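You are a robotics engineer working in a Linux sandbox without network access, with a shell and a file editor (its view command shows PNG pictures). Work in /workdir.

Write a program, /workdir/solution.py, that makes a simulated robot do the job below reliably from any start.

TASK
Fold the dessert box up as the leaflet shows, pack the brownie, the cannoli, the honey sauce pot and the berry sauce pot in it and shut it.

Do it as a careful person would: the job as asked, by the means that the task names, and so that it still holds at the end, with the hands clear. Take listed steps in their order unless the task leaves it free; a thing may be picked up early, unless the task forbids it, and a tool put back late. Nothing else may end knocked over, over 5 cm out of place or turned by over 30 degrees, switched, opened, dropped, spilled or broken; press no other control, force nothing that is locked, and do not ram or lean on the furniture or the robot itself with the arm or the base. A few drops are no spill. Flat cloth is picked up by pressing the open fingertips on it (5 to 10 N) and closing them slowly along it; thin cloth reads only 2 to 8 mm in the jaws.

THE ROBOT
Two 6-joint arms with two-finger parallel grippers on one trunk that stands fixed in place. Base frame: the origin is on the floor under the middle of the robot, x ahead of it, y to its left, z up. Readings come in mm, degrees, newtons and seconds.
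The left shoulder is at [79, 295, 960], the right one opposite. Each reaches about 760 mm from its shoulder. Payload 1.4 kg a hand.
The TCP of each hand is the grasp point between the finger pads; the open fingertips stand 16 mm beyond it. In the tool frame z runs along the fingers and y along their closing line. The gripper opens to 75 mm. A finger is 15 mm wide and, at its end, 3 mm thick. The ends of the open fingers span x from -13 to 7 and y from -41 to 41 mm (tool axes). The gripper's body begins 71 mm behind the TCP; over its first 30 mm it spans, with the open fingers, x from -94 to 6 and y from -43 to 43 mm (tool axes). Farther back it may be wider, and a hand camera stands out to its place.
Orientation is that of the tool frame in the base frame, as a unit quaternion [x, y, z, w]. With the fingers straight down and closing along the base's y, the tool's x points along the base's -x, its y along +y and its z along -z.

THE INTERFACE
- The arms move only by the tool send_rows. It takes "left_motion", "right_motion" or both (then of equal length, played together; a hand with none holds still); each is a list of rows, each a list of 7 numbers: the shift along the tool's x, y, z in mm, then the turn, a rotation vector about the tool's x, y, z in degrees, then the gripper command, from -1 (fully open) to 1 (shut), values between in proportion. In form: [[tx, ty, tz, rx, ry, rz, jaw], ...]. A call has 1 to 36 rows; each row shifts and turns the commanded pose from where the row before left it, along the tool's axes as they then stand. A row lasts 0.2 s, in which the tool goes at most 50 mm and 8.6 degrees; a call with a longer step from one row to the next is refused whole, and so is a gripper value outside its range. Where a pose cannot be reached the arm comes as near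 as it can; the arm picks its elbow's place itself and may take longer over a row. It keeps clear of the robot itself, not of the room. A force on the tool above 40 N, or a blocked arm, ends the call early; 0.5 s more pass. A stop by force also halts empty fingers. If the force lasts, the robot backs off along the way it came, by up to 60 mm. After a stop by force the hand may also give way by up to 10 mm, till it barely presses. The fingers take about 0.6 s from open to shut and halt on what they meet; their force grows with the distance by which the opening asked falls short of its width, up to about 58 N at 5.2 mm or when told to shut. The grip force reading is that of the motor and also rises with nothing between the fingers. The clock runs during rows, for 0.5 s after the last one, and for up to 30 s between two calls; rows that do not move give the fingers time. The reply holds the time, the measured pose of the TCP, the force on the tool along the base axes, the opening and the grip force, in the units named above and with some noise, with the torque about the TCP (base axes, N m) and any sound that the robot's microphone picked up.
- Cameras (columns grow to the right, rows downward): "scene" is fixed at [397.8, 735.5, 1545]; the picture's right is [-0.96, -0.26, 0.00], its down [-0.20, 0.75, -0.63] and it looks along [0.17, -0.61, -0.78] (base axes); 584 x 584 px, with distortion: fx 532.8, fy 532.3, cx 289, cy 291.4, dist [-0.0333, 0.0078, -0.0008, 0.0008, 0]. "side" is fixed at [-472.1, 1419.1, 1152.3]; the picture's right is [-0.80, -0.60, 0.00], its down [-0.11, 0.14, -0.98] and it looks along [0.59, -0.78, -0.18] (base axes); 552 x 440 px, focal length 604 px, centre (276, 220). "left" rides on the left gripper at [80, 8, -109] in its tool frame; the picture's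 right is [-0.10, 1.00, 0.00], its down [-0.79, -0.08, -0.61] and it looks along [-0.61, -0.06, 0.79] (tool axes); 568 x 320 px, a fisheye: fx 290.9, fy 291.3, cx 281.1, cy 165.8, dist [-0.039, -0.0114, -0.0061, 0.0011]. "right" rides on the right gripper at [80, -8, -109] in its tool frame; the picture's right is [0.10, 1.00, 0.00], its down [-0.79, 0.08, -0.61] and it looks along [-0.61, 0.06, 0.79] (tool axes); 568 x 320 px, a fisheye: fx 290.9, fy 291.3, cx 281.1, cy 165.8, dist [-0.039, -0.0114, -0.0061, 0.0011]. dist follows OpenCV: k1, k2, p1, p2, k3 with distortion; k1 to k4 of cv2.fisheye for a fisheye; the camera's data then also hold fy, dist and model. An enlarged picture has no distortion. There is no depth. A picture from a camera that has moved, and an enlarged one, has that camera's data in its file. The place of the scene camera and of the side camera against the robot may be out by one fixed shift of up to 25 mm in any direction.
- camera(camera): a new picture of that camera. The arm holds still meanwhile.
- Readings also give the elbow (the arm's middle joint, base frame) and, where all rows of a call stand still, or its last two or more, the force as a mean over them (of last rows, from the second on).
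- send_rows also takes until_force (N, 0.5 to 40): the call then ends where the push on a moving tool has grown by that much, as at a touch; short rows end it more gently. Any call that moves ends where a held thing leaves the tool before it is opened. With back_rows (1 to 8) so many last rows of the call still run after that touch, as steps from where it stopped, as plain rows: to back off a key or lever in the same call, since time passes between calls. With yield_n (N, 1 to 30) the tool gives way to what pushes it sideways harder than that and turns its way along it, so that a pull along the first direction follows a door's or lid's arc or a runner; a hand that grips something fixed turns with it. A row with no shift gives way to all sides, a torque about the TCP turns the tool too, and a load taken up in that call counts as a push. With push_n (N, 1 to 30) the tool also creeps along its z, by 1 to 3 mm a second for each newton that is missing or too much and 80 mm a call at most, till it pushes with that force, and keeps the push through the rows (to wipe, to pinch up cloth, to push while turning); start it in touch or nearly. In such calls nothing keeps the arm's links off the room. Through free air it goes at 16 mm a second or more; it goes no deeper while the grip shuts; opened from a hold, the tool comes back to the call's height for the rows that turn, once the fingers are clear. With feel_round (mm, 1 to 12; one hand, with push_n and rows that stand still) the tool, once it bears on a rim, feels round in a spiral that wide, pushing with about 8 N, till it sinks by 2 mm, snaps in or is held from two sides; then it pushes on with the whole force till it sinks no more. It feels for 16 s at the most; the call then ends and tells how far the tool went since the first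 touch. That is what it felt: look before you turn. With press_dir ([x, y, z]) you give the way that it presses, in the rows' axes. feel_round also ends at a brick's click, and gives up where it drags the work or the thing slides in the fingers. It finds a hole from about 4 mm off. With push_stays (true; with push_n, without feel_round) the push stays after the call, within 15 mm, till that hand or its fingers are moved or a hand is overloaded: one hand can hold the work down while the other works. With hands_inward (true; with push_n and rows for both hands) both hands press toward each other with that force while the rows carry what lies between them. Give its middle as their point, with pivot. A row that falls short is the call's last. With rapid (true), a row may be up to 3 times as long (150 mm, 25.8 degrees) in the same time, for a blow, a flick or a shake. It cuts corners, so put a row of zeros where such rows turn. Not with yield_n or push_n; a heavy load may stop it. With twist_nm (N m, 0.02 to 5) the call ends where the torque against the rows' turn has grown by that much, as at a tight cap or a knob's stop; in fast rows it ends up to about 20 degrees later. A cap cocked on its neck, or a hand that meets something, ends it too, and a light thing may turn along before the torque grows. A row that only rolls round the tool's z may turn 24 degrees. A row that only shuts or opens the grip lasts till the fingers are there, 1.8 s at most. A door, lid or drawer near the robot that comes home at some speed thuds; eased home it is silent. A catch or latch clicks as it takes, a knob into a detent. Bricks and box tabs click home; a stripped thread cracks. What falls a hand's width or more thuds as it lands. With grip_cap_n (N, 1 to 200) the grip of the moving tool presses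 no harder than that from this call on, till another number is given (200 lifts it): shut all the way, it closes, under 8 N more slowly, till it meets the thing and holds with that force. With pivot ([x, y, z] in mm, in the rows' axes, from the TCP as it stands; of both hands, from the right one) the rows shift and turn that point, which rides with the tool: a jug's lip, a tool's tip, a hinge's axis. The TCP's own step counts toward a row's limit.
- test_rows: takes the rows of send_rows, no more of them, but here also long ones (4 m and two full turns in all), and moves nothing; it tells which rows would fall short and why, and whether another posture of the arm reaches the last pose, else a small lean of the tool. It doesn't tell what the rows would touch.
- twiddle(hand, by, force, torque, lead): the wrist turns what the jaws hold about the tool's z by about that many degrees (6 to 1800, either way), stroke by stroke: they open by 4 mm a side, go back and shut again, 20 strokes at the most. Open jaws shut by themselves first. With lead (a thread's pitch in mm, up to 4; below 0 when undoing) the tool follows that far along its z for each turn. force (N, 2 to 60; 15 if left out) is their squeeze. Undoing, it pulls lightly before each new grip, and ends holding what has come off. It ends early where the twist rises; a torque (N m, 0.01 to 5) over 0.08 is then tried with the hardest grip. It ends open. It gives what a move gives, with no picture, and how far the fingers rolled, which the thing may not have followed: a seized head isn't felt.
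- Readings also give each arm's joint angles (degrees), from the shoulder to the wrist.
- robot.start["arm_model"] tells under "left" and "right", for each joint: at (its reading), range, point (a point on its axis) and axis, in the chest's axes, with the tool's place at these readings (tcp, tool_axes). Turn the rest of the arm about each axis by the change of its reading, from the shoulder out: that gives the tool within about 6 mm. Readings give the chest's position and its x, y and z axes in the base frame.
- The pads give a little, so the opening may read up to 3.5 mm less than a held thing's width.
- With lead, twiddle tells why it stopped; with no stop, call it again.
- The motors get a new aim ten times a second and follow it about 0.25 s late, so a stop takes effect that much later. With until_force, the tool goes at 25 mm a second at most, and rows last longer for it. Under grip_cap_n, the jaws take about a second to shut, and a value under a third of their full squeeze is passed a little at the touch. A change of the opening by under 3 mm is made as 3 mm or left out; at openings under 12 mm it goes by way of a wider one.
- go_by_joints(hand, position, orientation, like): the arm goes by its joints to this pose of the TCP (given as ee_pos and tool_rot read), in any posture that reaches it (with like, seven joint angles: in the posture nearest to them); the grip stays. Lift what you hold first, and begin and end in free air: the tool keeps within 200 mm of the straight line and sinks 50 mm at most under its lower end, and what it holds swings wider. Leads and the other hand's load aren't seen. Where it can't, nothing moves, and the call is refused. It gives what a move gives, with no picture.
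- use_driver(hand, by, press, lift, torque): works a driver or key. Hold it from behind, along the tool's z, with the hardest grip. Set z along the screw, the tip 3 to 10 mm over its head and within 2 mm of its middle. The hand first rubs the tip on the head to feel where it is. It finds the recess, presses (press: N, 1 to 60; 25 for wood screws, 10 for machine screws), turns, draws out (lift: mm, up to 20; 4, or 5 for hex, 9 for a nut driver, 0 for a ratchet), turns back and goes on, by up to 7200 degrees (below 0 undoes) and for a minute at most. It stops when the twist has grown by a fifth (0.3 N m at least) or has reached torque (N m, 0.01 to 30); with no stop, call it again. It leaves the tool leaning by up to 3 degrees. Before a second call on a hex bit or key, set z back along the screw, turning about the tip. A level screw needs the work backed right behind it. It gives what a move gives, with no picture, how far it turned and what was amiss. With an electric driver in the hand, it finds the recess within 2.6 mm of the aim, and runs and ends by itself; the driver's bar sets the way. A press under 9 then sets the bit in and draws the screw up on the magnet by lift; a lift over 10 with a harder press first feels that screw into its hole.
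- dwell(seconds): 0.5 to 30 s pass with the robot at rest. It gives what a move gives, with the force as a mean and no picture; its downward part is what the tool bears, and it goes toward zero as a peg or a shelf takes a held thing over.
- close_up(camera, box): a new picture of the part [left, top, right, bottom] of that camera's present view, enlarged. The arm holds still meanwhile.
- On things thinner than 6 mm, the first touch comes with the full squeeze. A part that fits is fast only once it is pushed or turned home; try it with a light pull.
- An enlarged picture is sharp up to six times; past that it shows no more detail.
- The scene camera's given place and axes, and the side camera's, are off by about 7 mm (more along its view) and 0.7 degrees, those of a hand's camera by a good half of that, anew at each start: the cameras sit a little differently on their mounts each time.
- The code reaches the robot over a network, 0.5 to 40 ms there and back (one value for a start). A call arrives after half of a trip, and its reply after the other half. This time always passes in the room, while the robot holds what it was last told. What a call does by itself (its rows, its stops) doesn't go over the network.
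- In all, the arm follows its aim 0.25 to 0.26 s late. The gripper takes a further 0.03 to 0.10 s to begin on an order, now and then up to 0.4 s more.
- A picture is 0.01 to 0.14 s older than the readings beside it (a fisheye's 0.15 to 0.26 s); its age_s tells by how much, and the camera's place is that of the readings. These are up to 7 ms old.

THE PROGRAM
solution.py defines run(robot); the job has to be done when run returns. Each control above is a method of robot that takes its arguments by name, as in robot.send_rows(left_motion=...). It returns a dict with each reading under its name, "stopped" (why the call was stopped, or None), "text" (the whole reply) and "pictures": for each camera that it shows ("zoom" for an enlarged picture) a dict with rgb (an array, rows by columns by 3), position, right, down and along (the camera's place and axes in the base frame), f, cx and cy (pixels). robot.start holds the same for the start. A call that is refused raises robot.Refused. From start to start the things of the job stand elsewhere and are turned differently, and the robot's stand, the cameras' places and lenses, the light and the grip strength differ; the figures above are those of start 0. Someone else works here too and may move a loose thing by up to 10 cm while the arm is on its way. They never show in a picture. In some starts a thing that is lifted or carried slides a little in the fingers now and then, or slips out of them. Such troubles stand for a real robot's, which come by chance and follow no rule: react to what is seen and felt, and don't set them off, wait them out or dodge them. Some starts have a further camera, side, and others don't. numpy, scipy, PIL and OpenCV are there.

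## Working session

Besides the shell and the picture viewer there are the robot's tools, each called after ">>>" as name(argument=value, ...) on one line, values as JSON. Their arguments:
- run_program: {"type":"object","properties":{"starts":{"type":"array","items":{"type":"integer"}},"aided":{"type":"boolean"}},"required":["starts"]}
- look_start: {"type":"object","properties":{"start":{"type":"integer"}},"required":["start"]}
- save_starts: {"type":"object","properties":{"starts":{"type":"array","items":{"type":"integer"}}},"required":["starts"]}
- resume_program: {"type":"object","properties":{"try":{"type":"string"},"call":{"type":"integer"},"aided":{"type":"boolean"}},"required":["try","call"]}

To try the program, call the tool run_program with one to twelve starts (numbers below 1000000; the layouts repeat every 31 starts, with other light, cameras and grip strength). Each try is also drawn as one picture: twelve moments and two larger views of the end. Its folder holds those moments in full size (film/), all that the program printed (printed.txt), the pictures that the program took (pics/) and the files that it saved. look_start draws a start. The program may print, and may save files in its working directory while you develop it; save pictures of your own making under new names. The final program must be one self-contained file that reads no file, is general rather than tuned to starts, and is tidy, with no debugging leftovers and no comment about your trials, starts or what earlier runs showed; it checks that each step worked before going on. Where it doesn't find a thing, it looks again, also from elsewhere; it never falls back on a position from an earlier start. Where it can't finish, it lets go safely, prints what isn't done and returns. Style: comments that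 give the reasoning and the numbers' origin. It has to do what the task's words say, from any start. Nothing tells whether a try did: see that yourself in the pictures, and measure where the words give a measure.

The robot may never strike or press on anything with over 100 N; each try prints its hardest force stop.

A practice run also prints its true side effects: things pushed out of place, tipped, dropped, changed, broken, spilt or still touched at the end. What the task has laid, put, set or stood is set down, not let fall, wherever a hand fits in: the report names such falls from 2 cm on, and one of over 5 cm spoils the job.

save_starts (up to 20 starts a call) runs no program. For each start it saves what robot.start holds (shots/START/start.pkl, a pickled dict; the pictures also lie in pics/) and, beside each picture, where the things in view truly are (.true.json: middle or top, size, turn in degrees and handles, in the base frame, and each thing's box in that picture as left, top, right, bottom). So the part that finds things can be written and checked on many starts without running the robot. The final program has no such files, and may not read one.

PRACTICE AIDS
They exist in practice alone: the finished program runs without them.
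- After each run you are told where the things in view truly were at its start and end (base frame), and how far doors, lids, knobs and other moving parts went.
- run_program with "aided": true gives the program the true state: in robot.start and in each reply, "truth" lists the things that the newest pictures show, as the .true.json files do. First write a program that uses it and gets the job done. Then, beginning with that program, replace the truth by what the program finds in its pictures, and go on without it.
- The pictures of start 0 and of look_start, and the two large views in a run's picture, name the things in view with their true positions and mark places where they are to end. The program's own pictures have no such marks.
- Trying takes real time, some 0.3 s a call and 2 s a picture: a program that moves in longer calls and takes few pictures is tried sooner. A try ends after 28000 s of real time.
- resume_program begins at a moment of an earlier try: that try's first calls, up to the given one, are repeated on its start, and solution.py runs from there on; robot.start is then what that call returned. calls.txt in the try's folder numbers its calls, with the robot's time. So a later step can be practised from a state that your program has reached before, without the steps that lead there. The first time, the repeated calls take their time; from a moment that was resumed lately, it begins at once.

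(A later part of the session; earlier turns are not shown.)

```bash
cd /workdir; ls dev; wc -l dev/c*.py; cat dev/c6_job.py
```

```text
base.py
c0_core.py
c1_box.py
c2_flat.py
c2_gfit.py
c3_plan.py
c4_paths.py
c4_wares.py
c5_see.py
c6_job.py
ck
ck_old
ckj.py
cl.py
dbg.py
ds.py
edit.py
env.py
ev.py
ev2.sh
evs.py
evv.py
evw.py
fake.py
hist.py
jq.py
kin.py
lay.py
lf.py
lg.py
lock
my.sh
old
over.py
p1.py
rect.py
replay.py
rl.py
rolls.py
rolls2.py
sq.py
strokes.py
tipz.py
under.py
wings.py
wings2.py
   476 dev/c0_core.py
   107 dev/c1_box.py
   149 dev/c2_flat.py
   192 dev/c2_gfit.py
   221 dev/c3_plan.py
   271 dev/c4_paths.py
    96 dev/c4_wares.py
   186 dev/c5_see.py
   665 dev/c6_job.py
    11 dev/ckj.py
    19 dev/cl.py
  2393 total


# ---------------------------------------------------------------- the job

# Where the arms reach the box best (x, y, yaw), from scanning their joints' room over the table.
# The search for a place begins there.
FOR_BACK = 385, 146, 50
FOR_FLAP = {'right': (420, 215, -4), 'left': (410, 90, 10)}
FOR_ROLL = {'right': (410, 130, 5), 'left': (410, 90, 10)}
FOR_PACKING = 415, 70, 15
FOR_WING = {'right': (435, 110, -20), 'left': (410, 90, 10)}
FOR_SHUTTING = 435, 110, -20


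class Job(Looker):

    def __init__(self, robot):
        super().__init__(robot)
        self.packed, self.way_back = set(), []
        self.tries = {}     # of each step: the options and places tried so far
        self.snagged = 0    # how often a side flap has caught on a wing of the lid

    # ------------------------------------------------------------ trying, and trying again

    def attempt(self, action, creases):
        """Do something, then look at the creases that it may have changed."""
        self.options, self.places = self.tries.setdefault(repr(action), ([], []))
        try:
            action()
            if self.grip and self.grip.arm.width < 1:
                raise Failed('the box has slipped out of the hand')
        except Failed as why:
            print('trying again:', why)
            self.free_hands()
        if self.table:
            self.sense(creases)
            self.places.append(self.box.place)

    def until(self, done, action, *creases, tries=6):
        for count in range(tries + 1):
            if done(count):
                return
            if count < tries:
                self.attempt(action, creases)
        raise Failed('it did not take in %d tries' % tries)

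    def folds(self, crease, least):
        """The pictures give an angle to a few degrees, so each further try earns some benefit of doubt."""
        return lambda count: self.box.angles[crease] >= least - 2 * max(count - 1, 0)

    def expect(self, angles):
        self.box = self.box.folded(angles)

    def free_hands(self):
        """Put back what is being carried, and draw back each hand that does not hold the box."""
        if self.grip and self.grip.arm.width < 1:
            self.grip = None
        for arm in self.arms if self.table else []:
            try:
                if len(arm.load):
                    self.travel(arm, self.way_back[0])
                    self.move({arm: self.way_back[1:]}, 60)
                near = resting(arm).to_box(self.box) < 20 or arm.pose()[0][2] < TABLE + 60
                if near and not (self.grip and self.grip.arm is arm):
                    self.let_go(arm, min(75, arm.width + 20) if arm.width > 1 else 0)
            except Failed as why:
                print('drawing back:', why)
            arm.load = arm.load[:0]
        if self.grip and self.box.tip(self.grip.arm)[2] > self.grip.height + 25:      # it has the box tipped
            self.move({self.grip.arm: [self.grip.pose(self.box, 90, 3)]}, 60, persist=True)

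    def best(self, plan):
        if plan.score < -25:
            raise Failed('no posture keeps clear')
        self.options += map(repr, plan.option if isinstance(plan.option, list) else [plan.option])
        return plan.option

    def beside(self, arm):
        return resting(self.other(arm))

    # ------------------------------------------------------------ holding and sliding the box

    def take(self, grip):
        arm, (above, around, shut) = grip.arm, grip.approach(self.box)
        self.options.append(repr(grip))
        self.park(self.other(arm))
        self.approach(arm, above)
        self.move({arm: [around]}, 120)
        self.settle(arm, 4)
        self.move({arm: [shut]}, 60, wait=3, grip_cap_n=200)
        if not (1 < arm.width < 7 if grip.wall == 'front' else 6 < arm.width < 15):
            raise Failed('the pinch on the %s wall is %.0f mm wide' % (grip.wall, arm.width))
        self.grip = grip
        self.move({arm: [grip.pose(self.box, min(90, self.box.angles['front'] + 24), 3), grip.pose(self.box, 90, 4)]}, 100)
        self.expect({'front': 90})

    def release(self):
        """Let go of the box. A front wall that will spring back is first eased part of the way."""
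        grip, self.grip, loose = self.grip, None, not self.locked
        if grip:
            def path(angle):
                return [grip.pose(self.box, angle, 3), drawn_back(grip.pose(self.box, angle), 50)]
            eased = loose and grip.height > 10 and self.choose(grip.arm, [(0, 65), (6, 78), (12, 90)], path).option
            self.move({grip.arm: path(eased)[:1] if eased else [grip.pose(self.box)]}, 100)
            self.let_go(grip.arm, 50 if loose else 38)
            self.expect({'front': 50 if loose else 90})
            self.sense(['front'] if loose else [])

    def carry(self, way):
        grip = self.grip
        self.park(self.other(grip.arm))
        if grip.arm.lost:
            self.regain(grip.arm)
        self.move({grip.arm: [grip.pose(box, 90, 1) for box in way]}, 100, wait=1, grip_cap_n=200)
        self.box = way[-1].folded({'front': 90})

    def plan_fetch(self, options, way):
        """The best of these grips of one hand for sliding the box along a way."""
        def path(grip):
            return ((grip.approach(self.box) if grip is not self.grip else []) + [grip.pose(box) for box in way[::2]]
                    + [drawn_back(grip.pose(way[-1]), 50)])
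        arm, from_lid = options[0][1].arm, partial(self.box.distance, names=UPPER)
        return self.choose(arm, [(price + max(crowding(arm, step, from_lid) for step in grip.approach(self.box)), grip)
                                 for price, grip in options], path)

    def bring(self, place):
        """Slide the box to a place with whichever hand can, and let go. A wrist turns only so far,
        so a long way may take several grips."""
        for _ in range(4):
            if np.abs(place - self.box.place).max() < 1:
                break
            whole = self.route(place)

            def best_leg(choices):
                plans = [(self.plan_fetch(options, way), way) for way in (whole, whole[:7], whole[:5], whole[:3]) for options in choices]
                return max(plans, key=lambda pair: min(pair[0].score, 5) + pair[0].score / 10 + 3 * len(pair[1]))
            plan, way = best_leg([[(0, self.grip)]]) if self.grip else (None, None)
            if not plan or plan.score < -20:
                self.release()
                plan, way = best_leg([grips(arm, 'front') for arm in self.arms])
                self.take(self.best(plan))
            self.carry(way)
            self.release()
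            if way is whole:
                break
        self.release()

    def arrange(self, liked, work, holder=None, wall='front', angle=90):
        """Get the box to a place where `work(box, beside)` finds a good plan. There it is pressed
        on the table by the holder's pinch, or left to stand."""
        kept = self.grip if self.grip and (self.grip.arm, self.grip.wall) == (holder, wall) else None

        def rate(box):
            def held(grip):
                return [grip.pose(box, 90, 20)] + ([] if kept else [grip.approach(box)[1], grip.pose(box, lift=55)])
            if kept:
                hold = self.choose(holder, [(0, kept)], held)
                return min(hold.score, work(box, hold.sweep).score) if hold.score > -30 else hold.score, kept
            plan = work(box, None)
            if not holder or plan.score < -30:
                return plan.score, None
            boxes = [box, box.folded({'lid': 8})] if self.packed else [box]     # its wings take the lid forward
            hold = self.choose(holder, grips(holder, wall), held, plan.sweep, boxes, UPPER)
            return min(plan.score, hold.score), hold.option
        place, grip = self.site(np.array(liked), rate)
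        if not holder:
            return self.bring(place)
        if not kept:
            self.release()
            if self.plan_fetch([(0, grip)], self.route(place)).score < 0:
                self.bring(place)
            self.take(grip)
        far = np.abs(place - self.box.place).max() > 1
        if far:
            self.carry(self.route(place))
        if far or not kept or abs(self.box.angles['front'] - angle) > 5 or not holder.force.any():
            self.move({holder: [grip.pose(self.box, angle, 19)]}, 60, wait=1)
            self.expect({'front': angle})
            self.sense()

    # ------------------------------------------------------------ front wall and back wall

    def plan_stroke(self, arm, box, out, thumbs, tops):
        """Far from its base, the wrist rolls the hand less far."""
        options = [(i + abs(along) / 5 + 1.5 * (tops[0] - top), (np.array(thumb), top, (side, along)))
                   for i, thumb in enumerate(thumbs) for top in tops for side in (1, -1) for along in (0, -10, 10, -20, 20)]
        return self.choose(arm, options, lambda o: stroke_path(box, out, *o))

    def curl(self, arm, out, option, squeezes, closed):
        """Raise a panel that lies flat, stroke by stroke: squeeze its edge, roll the hand, open and
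        roll back. The squeeze begins light, so that the card does not buckle or slide."""
        box, (thumb, top, posture) = self.box, option
        at = partial(stroke, box, out, posture)
        self.approach(arm, at(thumb + 45 * Z, DIP, 75))
        aim = thumb.copy()
        for height in (14, 4):
            self.move({arm: [at(aim + height * Z, DIP, 75)]}, 70)
            aim[:2] -= 0.8 * (box.tip(arm, -out) - thumb)[:2]
        self.move({arm: [at(aim, DIP, 75, 4), at(aim, DIP, 75, 21)]}, 40)
        thumb = np.array([*box.tip(arm, -out)[:2], CARD])
        for count, squeeze in enumerate(squeezes):
            press = 21 if squeeze < 20 else 17      # with a hard squeeze's share, the robot would feel 40 N
            self.move({arm: [at(thumb, DIP, arm.width - 5, press, 0)]}, 60, wait=4, grip_cap_n=squeeze)
            if arm.width > closed:
                self.move({arm: [at(thumb, top, arm.width, press, 0)]}, 65, wait=2)
            if arm.width < 22 and count == 0 and box.angles['front' if out[0] < 0 else 'flap'] < 20:
                raise Failed('the finger has slipped off the edge of the card')
            if arm.width < closed or count + 1 == len(squeezes):
                return partial(at, thumb)
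            # The opening thumb bumps down, so the hand eases off first.
            self.move({arm: [at(thumb, top, arm.width, 13, 0), at(thumb, top, arm.width, 13, 75),
                             at(thumb, DIP, min(75, arm.width + 12), 15, 75)]}, 85)

    def raise_front(self):
        """Curl the front wall up till the jaws pinch it; it stays at about 46 degrees."""
        thumbs = [(-60, y, CARD) for y in (55, 35, -40)]
        plans = {arm: self.plan_stroke(arm, self.box, -X, thumbs, (38, 34, 31)) for arm in self.arms}
        arm = max(self.arms, key=lambda arm: plans[arm].score + 3 * arm.side)
        thumb, _, (side, along) = option = self.best(plans[arm])
        self.curl(arm, -X, option, (13, 14, 20, 20, 20, 24, 24), 10)
        if not 1 < arm.width < 10:
            raise Failed('the front wall has not come up')
        self.grip = Grip(arm, 'front', side, -along, thumb[1], 4)
        self.box = self.grip.locate(self.box).folded({'front': 90})
        self.move({arm: [self.grip.pose(self.box, 90, 6)]}, 60, wait=2, grip_cap_n=40)

    def plan_flap(self, box):
        return self.plan_stroke(self.left, box, X, [(246, 40, CARD), (246, 10, CARD)], [48])

    def plan_back(self, box):
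        """Plans of the left hand for swinging and bending the back wall, and of the right for holding."""
        towards = azimuth(box([20, -190, 0]) - self.right.points[0]) - box.place[2]
        options = [(i + tilt / 20 + abs(aside) / 35, (point, towards + aside, tilt, roll))
                   for i, point in enumerate([(20, -190), (20, -215), (45, -205), (-15, -185)])
                   for tilt, aside in [*product((15, 28), (0, -35, 35)), (40, 0), (50, 0)] for roll in (0, -45, 45, -90, 90)]
        hold = partial(self.choose, self.right, options, partial(hold_path, box), panels=UPPER + ['back'],
                       boxes=[box.folded({'back': a, 'flap': 65}) for a in range(80, 161, 16)])
        roughly = follow(self.right, hold_path(box, ((20, -200), towards, 35, 0)))
        beside = roughly and Sweep(self.right, roughly)
        leans = (0, -10, 10, -20, 20, -30)
        swing = self.choose(self.left, [(abs(a) / 10, (k, a)) for k in (1, -1) for a in leans],
                            lambda o: sum(swing_parts(box, o), [])[1::2], beside)
        over = self.choose(self.left, [(abs(a) / 10 + abs(t - 10) / 10, (k, a, t)) for k in (1, -1) for a in leans for t in (10, 0, 20)],
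                           lambda o: ends(over_parts(box.folded({'back': 45}), o))[:-1], beside)
        work = together(swing, over)
        return work, hold(work.sweep) if work.score > -30 else work

    def arrange_for_back(self):
        def work(box, _):
            plans = [self.plan_flap(box)] if box.angles['flap'] < 50 else []
            if not plans or plans[0].score > -30:
                plans += self.plan_back(box)
            plan = min(plans, key=lambda plan: plan.score)
            return plan._replace(score=plan.score - max(372 - box.p[0], 0) / 1.5)      # a folded arm presses badly
        self.arrange(FOR_BACK, work)

    def raise_flap(self):
        """The back wall has no free edge to take it by, so the tuck flap is creased now, as a handle."""
        self.arrange_for_back()
        arm = self.left
        at = self.curl(arm, X, self.best(self.plan_flap(self.box)), (13, 13, 14, 14, 16, 18), 22)
        self.dwell(3)
        self.move({arm: [at(48, arm.width, 21, 60), at(20, 60, 12), at(10, 60)]}, 100)
        p, R = arm.true(arm.goal)[:2]
        self.move({arm: [(p + 85 * Z, R, 70)]}, 150)
        self.expect({'flap': 66})

    def raise_back(self):
        """The right hand holds the blank down by its side flap; the left bends the back wall to 160."""
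        self.arrange_for_back()
        left, right, box = *self.arms, self.box
        work, hold = self.plan_back(box)
        (swing, over), (above, press) = self.best(work), hold_path(box, self.best(hold))
        self.approach(right, above)
        self.move({right: [(press[0] + 14 * Z, press[1], 0)]}, 120)
< truncated lines 335-443 >
... the double wall' % arm.width)
        p, R = arm.pose()
        on = partial(palm, self.box, arm, arm.side * self.box.local(p + R @ [6, 0, -45])[1])
        self.move({arm: [on(4, -4, 0)]}, 45, grip_cap_n=cap)
        # The tabs are over their slots only while the jaws are shut, but then the pads' friction
        # takes up much of the push. So the jaws also open a little and shut again under the load.
        for more, gap, wait in ((0, 0, 3), (4, 0, 3), (3, 13, 2), (4, 0, 6)):
            if self.clicks < 2:
                self.bear(arm, on(force + more, -4, gap), wait)
        if self.clicks >= 2:        # the inner wall goes down its last millimetre only when it is let go
            self.bear(arm, on(force - 2, -4, 15), 3)
        return on

    def roll_side(self, arm):
        """Roll the inner wall down and lock it; that takes about 25 N."""
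        self.arrange(FOR_ROLL[arm.name], partial(self.plan_roll, arm), *self.holder(arm), 90 if self.locked else 94)
        parts = roll_parts(self.box, arm, self.best(self.plan_roll(arm, self.box, self.beside(arm))))
        self.travel(arm, parts[0][0])
        self.move({arm: parts[1]}, 120, grip_cap_n=200)
        self.push(arm, parts[2:4], 120, 12)
        self.move({arm: parts[4]}, 50, persist=True)
        try:
            for force, cap in ((23, 8), (25, 12), (27, 8)):
                on = self.press_side(arm, parts[5], force, cap)
                if self.clicks >= 2:
                    break
            p, R = on(0, 0, 34)[:2]
            self.move({arm: [on(0, 0, 34, 5), (p - 85 * R[:, 2] + 15 * Z, R, 34)]}, 150)
        finally:
            if self.clicks >= 2:
                self.locked.add(arm.name)
                self.expect({arm.name + ' ' + part: 90 for part in ('outer', 'top', 'inner', 'front ear', 'back ear')})
                self.expect({'front': 90, 'back': 89})

    def fold_side(self, arm):
        """An ear that stands out by more than 15 degrees wedges the side flap down."""
        name, self.clicks = arm.name, 0
        outer, ears = name + ' outer', {wall: '%s %s ear' % (name, wall) for wall in ('back', 'front')}

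        def lifted():
            angles = self.box.angles
            return angles[outer] > 28 and angles[outer] + angles[name + ' top'] + angles[name + ' inner'] > 75
        if self.box.angles['lid'] > (3 if self.locked else 8):      # its wing would catch the side flap
            self.attempt(partial(self.lean_lid, arm), ['lid'] if self.locked else ['back', 'lid'])
        for _ in range(14):
            out = [wall for wall, ear in ears.items() if self.box.angles[ear] < 75]
            if lifted():
                self.attempt(partial(self.roll_side, arm), [outer])
            elif out:
                self.attempt(partial(self.fold_ear, arm, out[0]), [ears[out[0]]])
            else:
                self.attempt(partial(self.lift_side, arm), [outer])
                if not lifted():
                    self.sense(list(ears.values()))
            if name in self.locked:
                return
        raise Failed('the %s wall has not locked' % name)

    # ------------------------------------------------------------ packing

    def plan_lean(self, arm, box, beside):
        options = [(abs(towards - 55) / 10 + abs(tilt - 65) / 10, (-arm.side * towards, tilt, roll))
                   for towards in (55, 45, 65) for tilt in (65, 55, 75) for roll in (0, 30, -30)]
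        return self.choose(arm, options, lambda o: ends(lean_parts(box, arm, not self.locked, o)), beside,
                           [box.folded({'lid': -32})], [arm.name + ' top', arm.name + ' wing', 'flap'])

    def lean_lid(self, arm):
        self.arrange(FOR_FLAP[arm.name], partial(self.plan_lean, arm), *self.holder(arm))
        parts = lean_parts(self.box, arm, not self.locked, self.best(self.plan_lean(arm, self.box, self.beside(arm))))
        self.travel(arm, parts[0][0])
        self.move({arm: parts[1]}, 120)
        self.push(arm, parts[2:5], 80, 8)
        self.dwell(5)
        self.move({arm: parts[5]}, 120)
        self.expect({'lid': -14} if self.locked else {'back': 78, 'lid': 0})

    def make_room(self):
        """The tuck flap hangs over the box, in the way of the wrist; so the lid is leant back for packing."""
        for _ in range(2):
            if self.box.angles['lid'] > -9:
                self.attempt(partial(self.lean_lid, self.left), ['lid'])

    def plan_packing(self, box, _):
        plans = []
        for name in WARES.keys() - self.packed:
            plans += [self.choose(self.right, [(0, 15)], lambda tilt: pack_path(box, name, tilt, WARES[name].width + 10), None, [box], UPPER),
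                      self.plan_pick(name, *self.wares[name], box)]
        return min(plans, key=lambda plan: plan.score)

    def plan_pick(self, name, foot, yaw, box):
        """Tilted much as the thing will be set down. The cannoli's long side and a side of the
        brownie lie along `heading`."""
        arm, away = self.right, azimuth(foot - self.right.points[0])
        if name == 'cannoli':
            options = [(abs(lean + 16) / 5 + abs(tilt - 12) / 10, (heading, tilt, lean))
                       for heading in (yaw, yaw + 180) for lean in (-8, -16, -24, -30) for tilt in (0, 12, 24)]
        elif name == 'brownie':
            options = [(abs(tilt - 32) / 4, (yaw + 90 * k, tilt, 0)) for k in range(4) for tilt in (24, 32, 40)]
        else:
            options = [(abs(tilt - 17) / 4 + abs(aside) / 30, (away + aside, tilt, 0))
                       for aside in (0, -30, 30, -60, 60, -90, 90) for tilt in (7, 17, 27, 35)]
        others = [ware_balls(other, *self.wares[other]) for other in WARES.keys() - self.packed - {name}]
        for balls in others:
            options = [(price + crowding(arm, clasp(foot, *o, WARES[name].gap), lambda p: (cdist(p, balls[:, :3]) - balls[:, 3]).min(1)), o)
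                       for price, o in options]
        return self.choose(arm, options, lambda o: [clasp(foot + up * Z, *o, 70) for up in (75, 0)], None, [box], things=False)

    def pick(self, name):
        """Take a thing up, having seen it twice on the way down; returns the hand's tilt."""
        arm, ware, gap = self.right, WARES[name], WARES[name].gap
        option, planned = self.best(self.plan_pick(name, *self.wares[name], self.box)), self.wares[name][1]

        def at(up, gap):
            foot, heading = self.wares[name]
            return clasp(foot + up * Z, option[0] + (heading - planned + 45) % 90 - 45, *option[1:], gap)
        self.park(self.left)
        self.travel(arm, drawn_back(at(0, gap), 85))
        for back in (85, 45):
            self.move({arm: [drawn_back(at(0, gap), back)]}, 100, wait=1)
            if not self.spot(name, self.look(arm), self.wares[name][0], 22):
                raise Failed('the %s is not where it was' % name)
        self.move({arm: [at(24, gap)]}, 100)
        self.settle(arm)
        self.move({arm: [at(4, gap)]}, 60)
        self.settle(arm)
        self.move({arm: [at(0, gap)]}, 30)
        self.move({arm: [at(0, 0)]}, wait=9, grip_cap_n=ware.squeeze)
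        if not ware.width - 9 < arm.width < ware.width + 9:
            raise Failed('the jaws are %.0f mm wide on the %s' % (arm.width, name))
        arm.load = ware_balls(name, -17 * Z, 0)
        self.way_back = [at(80, 0), at(0, 0)]
        self.move({arm: self.way_back[:1]}, 100)
        return option[1]

    def pack(self, name):
        """Before the first thing, and after a try that failed, the things are sought anew."""
        arm, ware = self.right, WARES[name]
        if self.places or not self.packed:
            self.release()
            self.find(WARES.keys() - self.packed)
            self.arrange(FOR_PACKING, self.plan_packing)
        try:
            tilt = self.pick(name)
            width, (above, *way, low, down) = arm.width, pack_path(self.box, name, tilt, 0)
            self.travel(arm, above)
            self.settle(arm)
            if arm.width < ware.width - 9:
                raise Failed('the %s has slipped out' % name)
        except Failed as why:
            if len(arm.load) and ('left the tool' in str(why) or arm.width < ware.width - 9):
                arm.load = arm.load[:0]
                if (np.abs(self.box.tip(arm)[:2]) < (45, 75)).all():
                    print('the %s has slipped out over the box' % name)
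                    self.packed.add(name)
            raise
        self.packed.add(name)       # from here on, it can only come down in the box
        try:
            for path, speed in ((way, 80), ([low], 50)):
                self.move({arm: path}, speed)
                self.settle(arm)
            self.move({arm: [down, (down[0] - 2 * Z, *down[1:])]}, 25, wait=1)
        except Failed as why:
            print('setting the %s down: %s' % (name, why))
        arm.load, (p, R) = arm.load[:0], arm.true(arm.goal)[:2]
        self.move({arm: [(p + up * Z, R, width + 11) for up in (0.5, 1, 1.5, 2)]}, 25, wait=1)
        higher = [step for step in [(down[0] + 25 * Z, down[1]), *way] if step[0][2] > p[2] + 10]
        self.move({arm: [(p, R, width + 11) for p, R, *_ in higher + [above]]}, 90)

    # ------------------------------------------------------------ the lid

    def plan_wing(self, arm, box, beside):
        options = [(abs(tilt - 70) / 8 + 45 - most, (tilt, most)) for tilt in (70, 62, 78) for most in (45, 37, 29)]
        return self.choose(arm, options, lambda o: ends(wing_parts(box, arm, o)), beside, [box], ['flap'])

    def fold_wing(self, arm):
        self.arrange(FOR_WING[arm.name], partial(self.plan_wing, arm), *self.holder(arm))
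        option = self.best(self.plan_wing(arm, self.box, self.beside(arm)))
        aside, behind, *push, pinch, hold, away = wing_parts(self.box, arm, option)
        self.travel(arm, aside[0])
        self.move({arm: behind}, 120)
        self.settle(arm, 3)
        self.push(arm, push, 100, 9)
        self.move({arm: pinch}, 80, wait=3, grip_cap_n=200)
        self.move({arm: hold}, 60)
        self.dwell(6)
        self.move({arm: away}, 120)
        self.expect({arm.name + ' wing': 102, 'lid': 0})

    def plan_lower(self, box):
        return self.choose(self.left, [(abs(a + 30) / 10, a) for a in (-15, -30, -45)], lambda a: ends(lower_parts(box, a)))

    def plan_shut(self, box):
        """Plans of the left hand for the flap, and of the right for backing the box."""
        work = self.choose(self.left, [(abs(a + 20) / 10, (k, a)) for k in (1, -1) for a in (-15, -30)], lambda o: ends(shut_parts(box, o)))
        if work.score < -30:
            return work, work
        options = [(abs(towards - 105) / 15 + abs(tilt - 45) / 15 + abs(roll + 45) / 45, (towards, tilt, roll))
                   for towards in (90, 75, 105) for tilt in (30, 45, 60) for roll in (0, 45, -45)]
        return work, self.choose(self.right, options, lambda o: [back_stop(box, o, 25, up=38), back_stop(box, o, 15), back_stop(box, o, 0, 5)],
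                                 Sweep(self.left, work.sweep.steps[1:10]), [box], ['lid', 'right wing', 'right outer'])

    def arrange_for_lid(self):
        def work(box, _):
            plans = [self.plan_lower(box)] if box.angles['lid'] < 28 else []
            return min(plans + list(self.plan_shut(box.folded({'lid': max(38, box.angles['lid'])}))), key=lambda plan: plan.score)
        self.arrange(FOR_SHUTTING, work)

    def lower_lid(self):
        self.arrange_for_lid()
        arm = self.left
        above, over, down, away = lower_parts(self.box, self.best(self.plan_lower(self.box)))
        self.park(self.right)
        self.approach(arm, above[0])
        self.move({arm: over}, 100)
        self.settle(arm, 3)
        self.move({arm: down}, 60)
        self.dwell(4)
        self.move({arm: away}, 80)
        self.expect({'lid': 38, 'flap': 68})

    def shut_lid(self):
        left, right, box = *self.arms, self.box
        work, stop = self.plan_shut(box)
        parts, behind = shut_parts(box, self.best(work)), partial(back_stop, box, self.best(stop))
        self.approach(right, behind(25, up=38))
        self.move({right: [behind(15)]}, 100)
        self.settle(right, 3)
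        self.move({right: [behind(4)]}, 50)
        self.travel(left, parts[0][0])
        self.move({left: parts[1]}, 100)
        self.settle(left)
        onward, extra = box.R @ rot(-Y, 62) @ X, np.zeros(6)
        for part, force in zip(parts[2:9], (0.5, 2.5, 5, 5, 5, 5, 5)):
            self.move({left: [(*step[:3], step[3] + extra) for step in part], right: [behind(0, force)]}, 50, wait=1)
            extra[:3] += 0.6 * onward * (left.missing() @ onward)
        self.move({left: parts[9], right: [behind(), behind(12)]}, 50)
        self.move({left: parts[10]}, 50)
        self.dwell(5)
        self.move({left: parts[11]}, 80)
        self.move({right: [behind(25, up=38)]}, 100)
        self.expect({'lid': 90, 'flap': 90, 'left wing': 92, 'right wing': 92})

    # ------------------------------------------------------------ all of it

    def steps(self):
        """What is to be done, in order: each as its name and a function."""
        step = partial(partial, self.until)
        yield 'finding the blank', step(lambda _: self.table, self.look_round)
        yield 'the front wall', step(self.folds('front', 38), self.raise_front, 'front')
        yield 'the tuck flap', step(self.folds('flap', 52), self.raise_flap, 'flap')
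        yield 'the back wall', step(self.folds('back', 88), self.raise_back, 'back', 'left back ear', 'right back ear')
        for arm in self.arms[::-1]:
            yield 'the %s wall' % arm.name, partial(self.fold_side, arm)
        yield 'leaning the lid back', self.make_room
        for name in WARES:
            yield 'packing the ' + name, step(lambda _, name=name: name in self.packed, partial(self.pack, name))
        for arm in self.arms:
            yield 'the %s wing' % arm.name, step(self.folds(arm.name + ' wing', 94), partial(self.fold_wing, arm), arm.name + ' wing')
        yield 'lowering the lid', step(self.folds('lid', 28), self.lower_lid, 'lid')
        yield 'shutting the lid', step(self.folds('lid', 85), self.shut_lid, 'lid', 'flap')

    def finish(self):
        """Let go of everything and take the hands away."""
        for action in (self.release, self.free_hands, partial(self.park, self.left), partial(self.park, self.right)):
            try:
                action()
            except (Failed, self.robot.Refused) as why:
                print('taking the hands away:', why)


def run(robot):
    job = Job(robot)
    steps = list(job.steps())
    for i, (name, step) in enumerate(steps):
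        try:
            step()
        except (Failed, robot.Refused) as why:
            print('Stopped (%s). Not done: %s.' % (why, ', '.join(name for name, _ in steps[i:])))
            break
    else:
        print('The box is folded, packed and shut.')
    job.finish()
```

```bash
cd /workdir; cat dev/c4_paths.py
```

```text
# ---------------------------------------------------------------- the paths of the fingers

# A crease yields from about 14 degrees on, at 0.1 (ears) to 0.3 N m (walls, lid). Held for 5 s or
# more, it springs back to about 0.55 of the angle, so a right angle takes bending to 160.
# Most paths come in parts, between which the readings are looked at. Points and forces are in
# the box frame; an option is a choice of posture that does not change what the card feels.

class Grip:
    """A pinch on the front wall, or on the finished right wall, by which the box is held and slid."""

    def __init__(self, arm, wall, side, along, at, height=30):
        self.arm, self.wall, self.side, self.along, self.at, self.height = arm, wall, side, along, at, height

    def __repr__(self):
        return str((self.arm.name, self.wall, self.side, self.along, self.at))

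    def pose(self, box, angle=90, press=0, lift=0):
        """With the front wall at `angle`; `lift` raises this wall, tipping the box on its far edge."""
        force = -press * Z
        if self.wall == 'front':
            W = rot(Y, angle - 90)
            R = W @ rot(X, self.along) @ astride(-X, 0, self.side)
            p = np.array([-64, self.at, CARD / 2]) + W @ (self.height * Z)
            return box.pose(p + [128 - np.sqrt(128 ** 2 - lift ** 2), 0, lift], R, 0, None, force)
        # The moment moves the centre of pressure 60 mm in, or the left side would stand free.
        W, foot = rot(X, lift / 8), np.array([0, -104, 0])
        p = foot + W @ (np.array([self.at, -100, self.height]) - foot)
        R = W @ rot(Y, -self.along) @ astride(-Y, 0, -1)
        return box(p), box.R @ R, 0, np.r_[box.R @ force, box.R @ (-60 * press * X)]

    def approach(self, box):
        """Above the wall, astride it, and shut. A wall that leans out is taken more upright than it
        stands, so that the lower finger scoops it up."""
        angle = box.angles['front'] if self.wall == 'front' else 90
        shut = self.pose(box, min(90, angle + 24))
        p = self.pose(box, min(90, angle + 8))[0] if angle < 70 else self.pose(box, min(90, angle))[0]
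        around = p, shut[1], 50 if angle < 70 else 38, NO_FORCE
        return [drawn_back(around, 65), around, shut]

    def locate(self, box):
        """The box where the hand says that it is."""
        p, R = self.arm.pose()
        normal = box.R[:, 0 if self.wall == 'front' else 1]
        felt = R[:, 1] * np.sign(R[:, 1] @ normal)
        yaw = box.place[2] + (azimuth(felt) - azimuth(normal) + 180) % 360 - 180
        if self.wall == 'front':
            box = box.folded({'front': 90 - np.degrees(np.arcsin(felt[2]))})
        shift = p - self.pose(box.at((0, 0, yaw)), box.angles['front'])[0]
        return box.at((*shift[:2], yaw))


def grips(arm, wall):
    """Pinches that lean the hand away from the other one; the front wall's middle has a notch."""
    if wall == 'right':
        return [(abs(a - 35) / 10 + abs(x + 20) / 20, Grip(arm, wall, -1, a, x, 33))
                for a in (25, 35, 45) for x in (-15, -25, -35)]
    return [(abs(a - 25) / 10 + abs(y - 35) / 10, Grip(arm, wall, k, -arm.side * a, arm.side * y, 33))
            for k in (1, -1) for a in (0, 15, 25, 35, -15) for y in (35, 50, 65)]


DIP = -4.5      # a stroke begins at this angle, which presses the outer finger on the table


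def stroke(box, out, option, thumb, angle, gap, press=0, jaw=None):
    """One finger, the thumb, stands by a crease, and the other beyond the flat panel's edge. As the
    hand rolls about the thumb by `angle`, that finger takes the edge up with it. The hand also pulls
    a little inwards, which keeps the thumb from creeping onto the panel."""
    return box.pose(thumb, astride(out, -angle, *option), gap, -out, -press * (Z + 0.18 * out), jaw)


def stroke_path(box, out, thumb, top, option):
    at = partial(stroke, box, out, option)
    return [at(thumb + 45 * Z, DIP, 75), at(thumb, DIP, 75, 20), at(thumb, top, 60, 20)]


def swing_parts(box, option):
    """Pinch the raised tuck flap and swing it up and over: lid and back wall follow as one plate."""
    def at(plate, flap, force=0, gap=0, shift=0):
        p = np.array([64 + shift, 40, CARD / 2]) + rot(-Y, plate) @ (189.5 * X) + rot(-Y, flap) @ (22 * X)
        return box.pose(p, astride(X, 90 - flap, *option), gap, None, rot(-Y, plate) @ (force * Z))
    now = box.angles['back']
    around = at(now, np.interp(now, [0, 20, 95], [90, 100, 148]), gap=66, shift=8)
    up = [at(a, np.interp(a, [0, 20, 95], [90, 100, 148]), 1.6) for a in (10, 20, 35, 50, 65, 80, 95) if a > now]
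    return [[drawn_back(around, 60)], [around], [at(now, np.interp(now, [0, 20, 95], [90, 100, 148]))], up,
            [at(80, 140, 1), at(65, 128), at(52, 116)]]


def over_parts(box, option):
    """The leading finger of the open hand pushes that plate upright by its top, then slides down to
    the back wall and bends it over. It comes down late, as a low push would turn the blank about
    the holding finger; but before the ears meet the table, or the lid would bend instead."""
    side, along, tilt = option
    R, hinge, now = rot(X, along) @ astride(X, tilt, side), np.array([64, 40, CARD / 2]), box.angles['back']

    def at(angle, radius, force=0, out=0, up=0, inward=0):
        W = rot(-Y, angle)
        return box.pose(hinge + W @ [radius, 0, -4 - out] + up * Z, R, 75, -X, W @ [-inward, 0, force])

    def top(angle, force=0, out=0, up=-34):
        return box.pose(hinge + rot(-Y, angle) @ (190 * X) + [9 + out, 0, up], R, 75, -X, -force * X)
    start = min(now, 88)
    return [[top(start, 0, 27, 70)], [top(start, 0, 27), top(start, 1)],
            [top(a, 1.5) for a in (60, 75, 90) if a > start] + [at(100, 145, 1.5), at(108, 120, 1.7)],
            [at(120, 100, 2, inward=0.7)], [at(129, 72, 3.5, inward=1.5)], [at(135, 55, 5.5, inward=1.5)],
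            [at(143, 54, 8, inward=1)], [at(157, 54, 10)], [at(157, 54, 10)],
            [at(135, 54, 4), at(110, 54, 1), at(95, 54, 0, 15), at(90, 60, 0, 35, 70)]]


def hold_path(box, option):
    """Press the card on the table with the shut fingers; partly along them, as the wrist is weak across them."""
    point, towards, tilt, roll = option
    point, R = np.array([*point, CARD]), leaning(towards, tilt, roll)
    return [box.pose(point + 45 * Z, R, 0), box.pose(point, R, 0, None, 18 * unit(0.4 * R[:, 2] - 0.6 * Z))]


def ear_parts(box, arm, wall, option):
    """The shut fingers push an ear in, to 160 degrees: it comes to rest at 95 and creeps on to 82."""
    side, end, ear = arm.side, 1 if wall == 'back' else -1, '%s %s ear' % (arm.name, wall)
    first, last, tilt, roll, last_roll = option

    def at(angle, force, out=0, y=141):
        bent, t = box.folded({ear: angle, wall: min(box.angles[wall], 90)} if angle > 0 else {ear: angle}), np.clip(angle / 150, 0, 1)
        p = box.local(bent.on(ear, [end * (88 if wall == 'front' else 85), side * (134 if angle > 30 else y), -5 - out]))
        R = leaning(side * (first + t * (last - first)), tilt, side * (roll + t * (last_roll - roll)))
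        return box.pose(p, R, 0, None, box.R.T @ bent.frame(ear)[0] @ (force * Z))
    # A back ear has been bent backwards, so the fingers begin beyond its whole length and well
    # within its end. They push low, or its wall would lean in and wedge it on the side flap.
    if wall == 'back':
        (behind, *near), most = (at(0, 0, 66, 121), at(0, 0, 38, 121), at(0, 0, 15, 131)), 160
    else:
        (behind, *near), most = (at(0, 0, 20), at(0, 0, 15, 134)), 152
    return [[drawn_back(behind, 55)], [behind], [*near, at(0, 0.5), at(25, 1)], [at(50, 1.2), at(75, 1.2)],
            [at(95, 1.2), at(115, 1.2)], [at(135, 1.5), at(most, 1.8)], [at(most, 1.8)],
            [at(130, 1), at(100, 0), at(75, 0), at(65, 0, 25)]]


def sweep_parts(box, arm, option):
    """The shut fingers go under the side flap, lift it by its end and bend it over the ears. They
    follow the curve that the three creases take by themselves, or the flap would slide off them."""
    out, side = arm.side * Y, arm.side

    def at(z, y):
        return box.pose([-15, side * y, z], astride(out, 50, *option), 0)

    def on(outer, inner, tilt, radius=57, force=2.0):
        """On the inner wall; both angles are from the table."""
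        W, V = rot(cross(out, Z), outer), rot(cross(out, Z), inner)
        p = np.array([-15, side * 103, CARD / 2]) + W @ (65 * out) + V @ (radius * out - 4 * Z)
        return box.pose(p, astride(out, tilt, *option), 0, None, V @ (force * Z))
    return [[at(30, 275)], [at(18, 262), at(14, 226)], [on(12, 17, 50, force=1)], [on(30, 36, 50, force=1.3)],
            [on(52, 58, 50, force=1), on(72, 83, 50, force=1.5)], [on(90, 112, 50), on(90, 135, 48, 54)],
            [on(90, 165, 42, 52, 2.5)], [on(90, 197, 36, 50, 3)],
            [on(88, 160, 42, 52, 1), on(70, 125, 46, 54, 0), at(125, 160), at(150, 200)]]


def roll_parts(box, arm, option):
    """The leading finger of the open hand rolls the inner wall over the ears and down, while the
    trailing one keeps the outer wall upright; then the jaws shut on the double wall."""
    out, side, (along, first_along, x) = arm.side * Y, arm.side, option

    def on(outer, inner, tilt, gap=75, force=0.0, off=0, up=0):
        W, V = rot(cross(out, Z), outer), rot(cross(out, Z), inner)
        p = np.array([x, side * 103, CARD / 2 + up]) + W @ (65 * out) + V @ (52 * out - (6 + off) * Z)
        R = rot(Y, -np.interp(tilt, [0, 40], [along, first_along])) @ astride(out, tilt, side)
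        return box.pose(p, R, gap, -out, V @ (force * Z))

    def at(z, tilt, gap, inward, down, t=1.0, jaw=None):
        """By the trailing finger. The hand lies flatter as it sinks, to bring its palm over the fold."""
        R = rot(Y, -np.interp(tilt, [3, 40], [along + t * (42 - along), first_along])) @ astride(out, tilt, side)
        return box.pose([x + t * (36 - x), side * 105, z], R, gap, out, [0, -side * inward, -down], jaw)
    if box.angles[arm.name + ' inner'] < 30:
        upright = [[on(68, 125, 40, force=1.5), on(86, 160, 38, force=2)], [on(90, 184, 24, 70, 2.5)]]
    else:       # once rolled, the inner wall no longer brings the outer one up: it would jam on the ears
        upright = [[on(68, 125, 40), at(44, 40, 66, 7, 0, 0)], [at(48, 22, 64, 7, 0, 0)]]
    return [[on(45, 95, 40, off=20, up=30)], [on(45, 95, 40, off=10)], *upright,
            [at(55, 3, 58, 6, 2, 0), at(48, 0, 56, 6, 5, 0.2), at(42, -2, 52, 6, 6, 0.4), at(33, -3, 46, 6, 5, 0.7),
             at(22, -4, 38, 5, 3), at(16, -4, 32, 4, 1)],
            [at(15, -4, 20, 2, -1), at(15, -1, 9, 1, -3, jaw=0)]]


def palm(box, arm, y, force, tilt, gap, up=0):
    """With the fingers astride the double wall at y, the edge of the hand's body presses on its top."""
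    R = rot(Y, -48) @ astride(arm.side * Y, tilt, arm.side)
    edge, force = R @ [6, 0, -87], force * unit(0.45 * R[:, 2] - 0.55 * Z)
    tips = np.array([40, arm.side * y - 0.5 * edge[1], 69 + up - edge[2]])
    return box(tips), box.R @ R, gap, np.r_[box.R @ force, box.R @ cross(edge, force)]


def lean_parts(box, arm, loose, option):
    """The shut fingers push the lid back to 32 degrees; it rests at about 15. A back wall that is
    still loose gives instead, and then rests some 6 degrees farther back."""
    def at(angle, force=0.0, off=0):
        bent = box.folded({'lid': 0, 'back': 90 + 0.75 * angle} if loose else {'lid': angle, 'back': 90})
        p = box.local(bent.on('lid', [128 + 70, arm.side * 66, CARD + 3 + off]))
        return box.pose(p, leaning(*option), 0, None, rot(-Y, angle) @ ((0.6 if loose else 1) * force * X))
    now = max(box.angles['lid'] + box.angles['back'] - 90, 0)
    clear = drawn_back(at(now, 0, 25), 50)
    return [[clear], [at(now, 0, 15)], [at(0), at(-16, 3.5)], [at(-30, 4)], [at(-32, 4)], [at(-18, 1), at(-8, 0, 15), clear]]


def wing_parts(box, arm, option):
    """The near finger brings a wing round to the front, and the jaws pinch it flat on the lid: it
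    comes to rest at about 102. At first the hand turns with the wing and pushes its edge with the
    finger's back; on a shorter lever the lid would fold instead. The lid is held forward in the
    pinch, which takes out its backward lean."""
    side, name, (tilt, most) = arm.side, arm.name + ' wing', option

    def at(wing, lid, turned, force=0.0, depth=26, height=54, gap=66, off=4, back=91, jaw=None):
        bent, turned = box.folded({name: wing, 'lid': lid, 'back': back}), min(turned, most)
        off += (54 - depth) * max(sin(turned + 13 - wing), 0)       # the finger's back tapers by 13 degrees
        p = box.local(bent.on(name, [128 + height, side * (92 + depth), -off]))
        R = rot(Z, side * turned) @ rot(X, -side * tilt) @ astride(-X, 0, -side)
        return box.pose(p, R, gap, -X, force * (box.R.T @ bent.frame(name)[0] @ Z), jaw)
    now, lid = min(box.angles[name], 0), box.angles['lid']
    rest, held = 0.75 * lid, np.clip(-lid, 0, 12)
    behind = at(now, lid, 15, off=28, back=box.angles['back'] - 3)
    return [[drawn_back(behind, 62)], [behind], [at(now, lid, 15, 1), at(22, rest + 3, 20, 2.8)], [at(45, rest + 4, 40, 3.3)],
            [at(68, rest + 4, 45, 4, 31, 58)], [at(88, rest + 2, 38, 5.5, 35, 62)], [at(105, rest, 10, 5.5, 36, 60, 60, 3)],
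            [at(118, rest - 2, 0, 5, 36, 55, 44, 1), at(135, rest - 2, 0, 3, 33, 52, 32, 0)],
            [at(155, rest, 0, 1, 27, 48, 20, 0), at(178, rest, 0, 0, 24, 46, 6, 0, jaw=0)],
            [at(178, held, 0, -0.4 * held, 24, 46, 6, 0, jaw=0)],
            [at(150, 0, 0, 0, 27, 46, 45, 0), at(120, 0, 0, 0, 30, 46, 65, 0), at(100, 0, 0, 0, 34, 46, 70, 8),
             at(95, 0, 0, 0, 34, 46, 70, 55)]]


def on_flap(box, lid, flap, depth, off):
    """A point before the tuck flap's outer face, `depth` from its crease, in the box frame."""
    return box.local(box.folded({'lid': lid, 'flap': flap, 'back': 90}).on('flap', [254 + depth, 0, -off]))


def lower_parts(box, towards):
    """A fingertip at the root of the tuck flap brings the lid down to 68 degrees; it rests at 38.
    It pushes mostly towards the lid's hinge, which keeps it from sliding and the box in place."""
    def at(lid, flap, off=0, inward=0.0, onward=0.0):
        return box.pose(on_flap(box, lid, flap, 12, 4 + off), leaning(towards, 40), 0, None,
                        rot(-Y, lid + 8) @ [-onward, 0, -inward])
    lid, flap = box.angles['lid'], box.angles['flap']
    way = [(14, 74, 0, 7, 1.5), (26, 74, 0, 7, 2), (38, 74, 0, 6, 2), (50, 72, 0, 5, 2), (60, 72, 0, 4, 2), (68, 72, 0, 3.5, 2)]
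    return [[at(lid, flap, 40)], [at(lid, flap, 14)],
            [at(lid, flap), at(lid + 3, 70, 0, 6, 0.5)] + [at(*v) for v in way if v[0] > lid + 3],
            [at(60, 68, 0, 2, 1), at(48, 68, 0, 1, 0.5), at(42, 68, 8), at(35, 68, 30)]]


def back_stop(box, option, off=0, force=0.0, up=0):
    """The shut fingers stand behind the back wall, touching it at its middle."""
    R, balls = leaning(*option), hand_balls(0, -1)
    centres = np.array([65.4, 0, 42]) + balls[:, :3] @ R.T
    behind_wall = (centres[:, 2] - balls[:, 3] / 2 < 66) & (centres[:, 1] > -104)
    depth = np.where(behind_wall, 65.4 + balls[:, 3] - centres[:, 0], -99)
    first = depth.argmax()
    return box.pose([65.4 + depth[first] + off, -centres[first, 1] - 5, 42 + up], R, 0, None, -force * X)


def shut_parts(box, option):
    """The near pad folds the tuck flap under to 115 degrees, leads it in behind the front wall,
    and the far fingertip presses the lid home."""
    def hand(tilt):
        return rot(-Y, tilt) @ rot(X, option[1]) @ astride(-X, 0, option[0])

    def at(lid, flap, inward=0.0, onward=0.0, off=0, tilt=30):
        return box.pose(on_flap(box, lid, flap, 40, off), hand(tilt), 55, -X, rot(-Y, lid + 17) @ [-onward, 0, -inward])

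    def top(lid, force, up=0, tilt=12):
        return box.pose(np.array([64, 0, 65.4 + up]) + rot(-Y, lid) @ [3, 0, 75], hand(tilt), 75, X, -force * Z)
    lid, flap = min(box.angles['lid'], 57), box.angles['flap']
    return [[at(lid, flap, off=55)], [at(lid, flap, off=16)], [at(lid, flap), at(lid, 80, 2.5)], [at(lid + 2, 98, 5)],
            [at(lid + 4, 115, 8)], [at(lid + 6, 115, 8, 0.5)], [at(max(lid + 6, 56), 115, 8, 1)], [at(63, 115, 8, 1.5)],
            [at(69, 112, 7.5, 2, tilt=27)], [top(70, 3, tilt=17), top(72, 3)], [top(82, 6), top(90, 14)],
            [top(90, 0), top(90, 0, 60)]]
```

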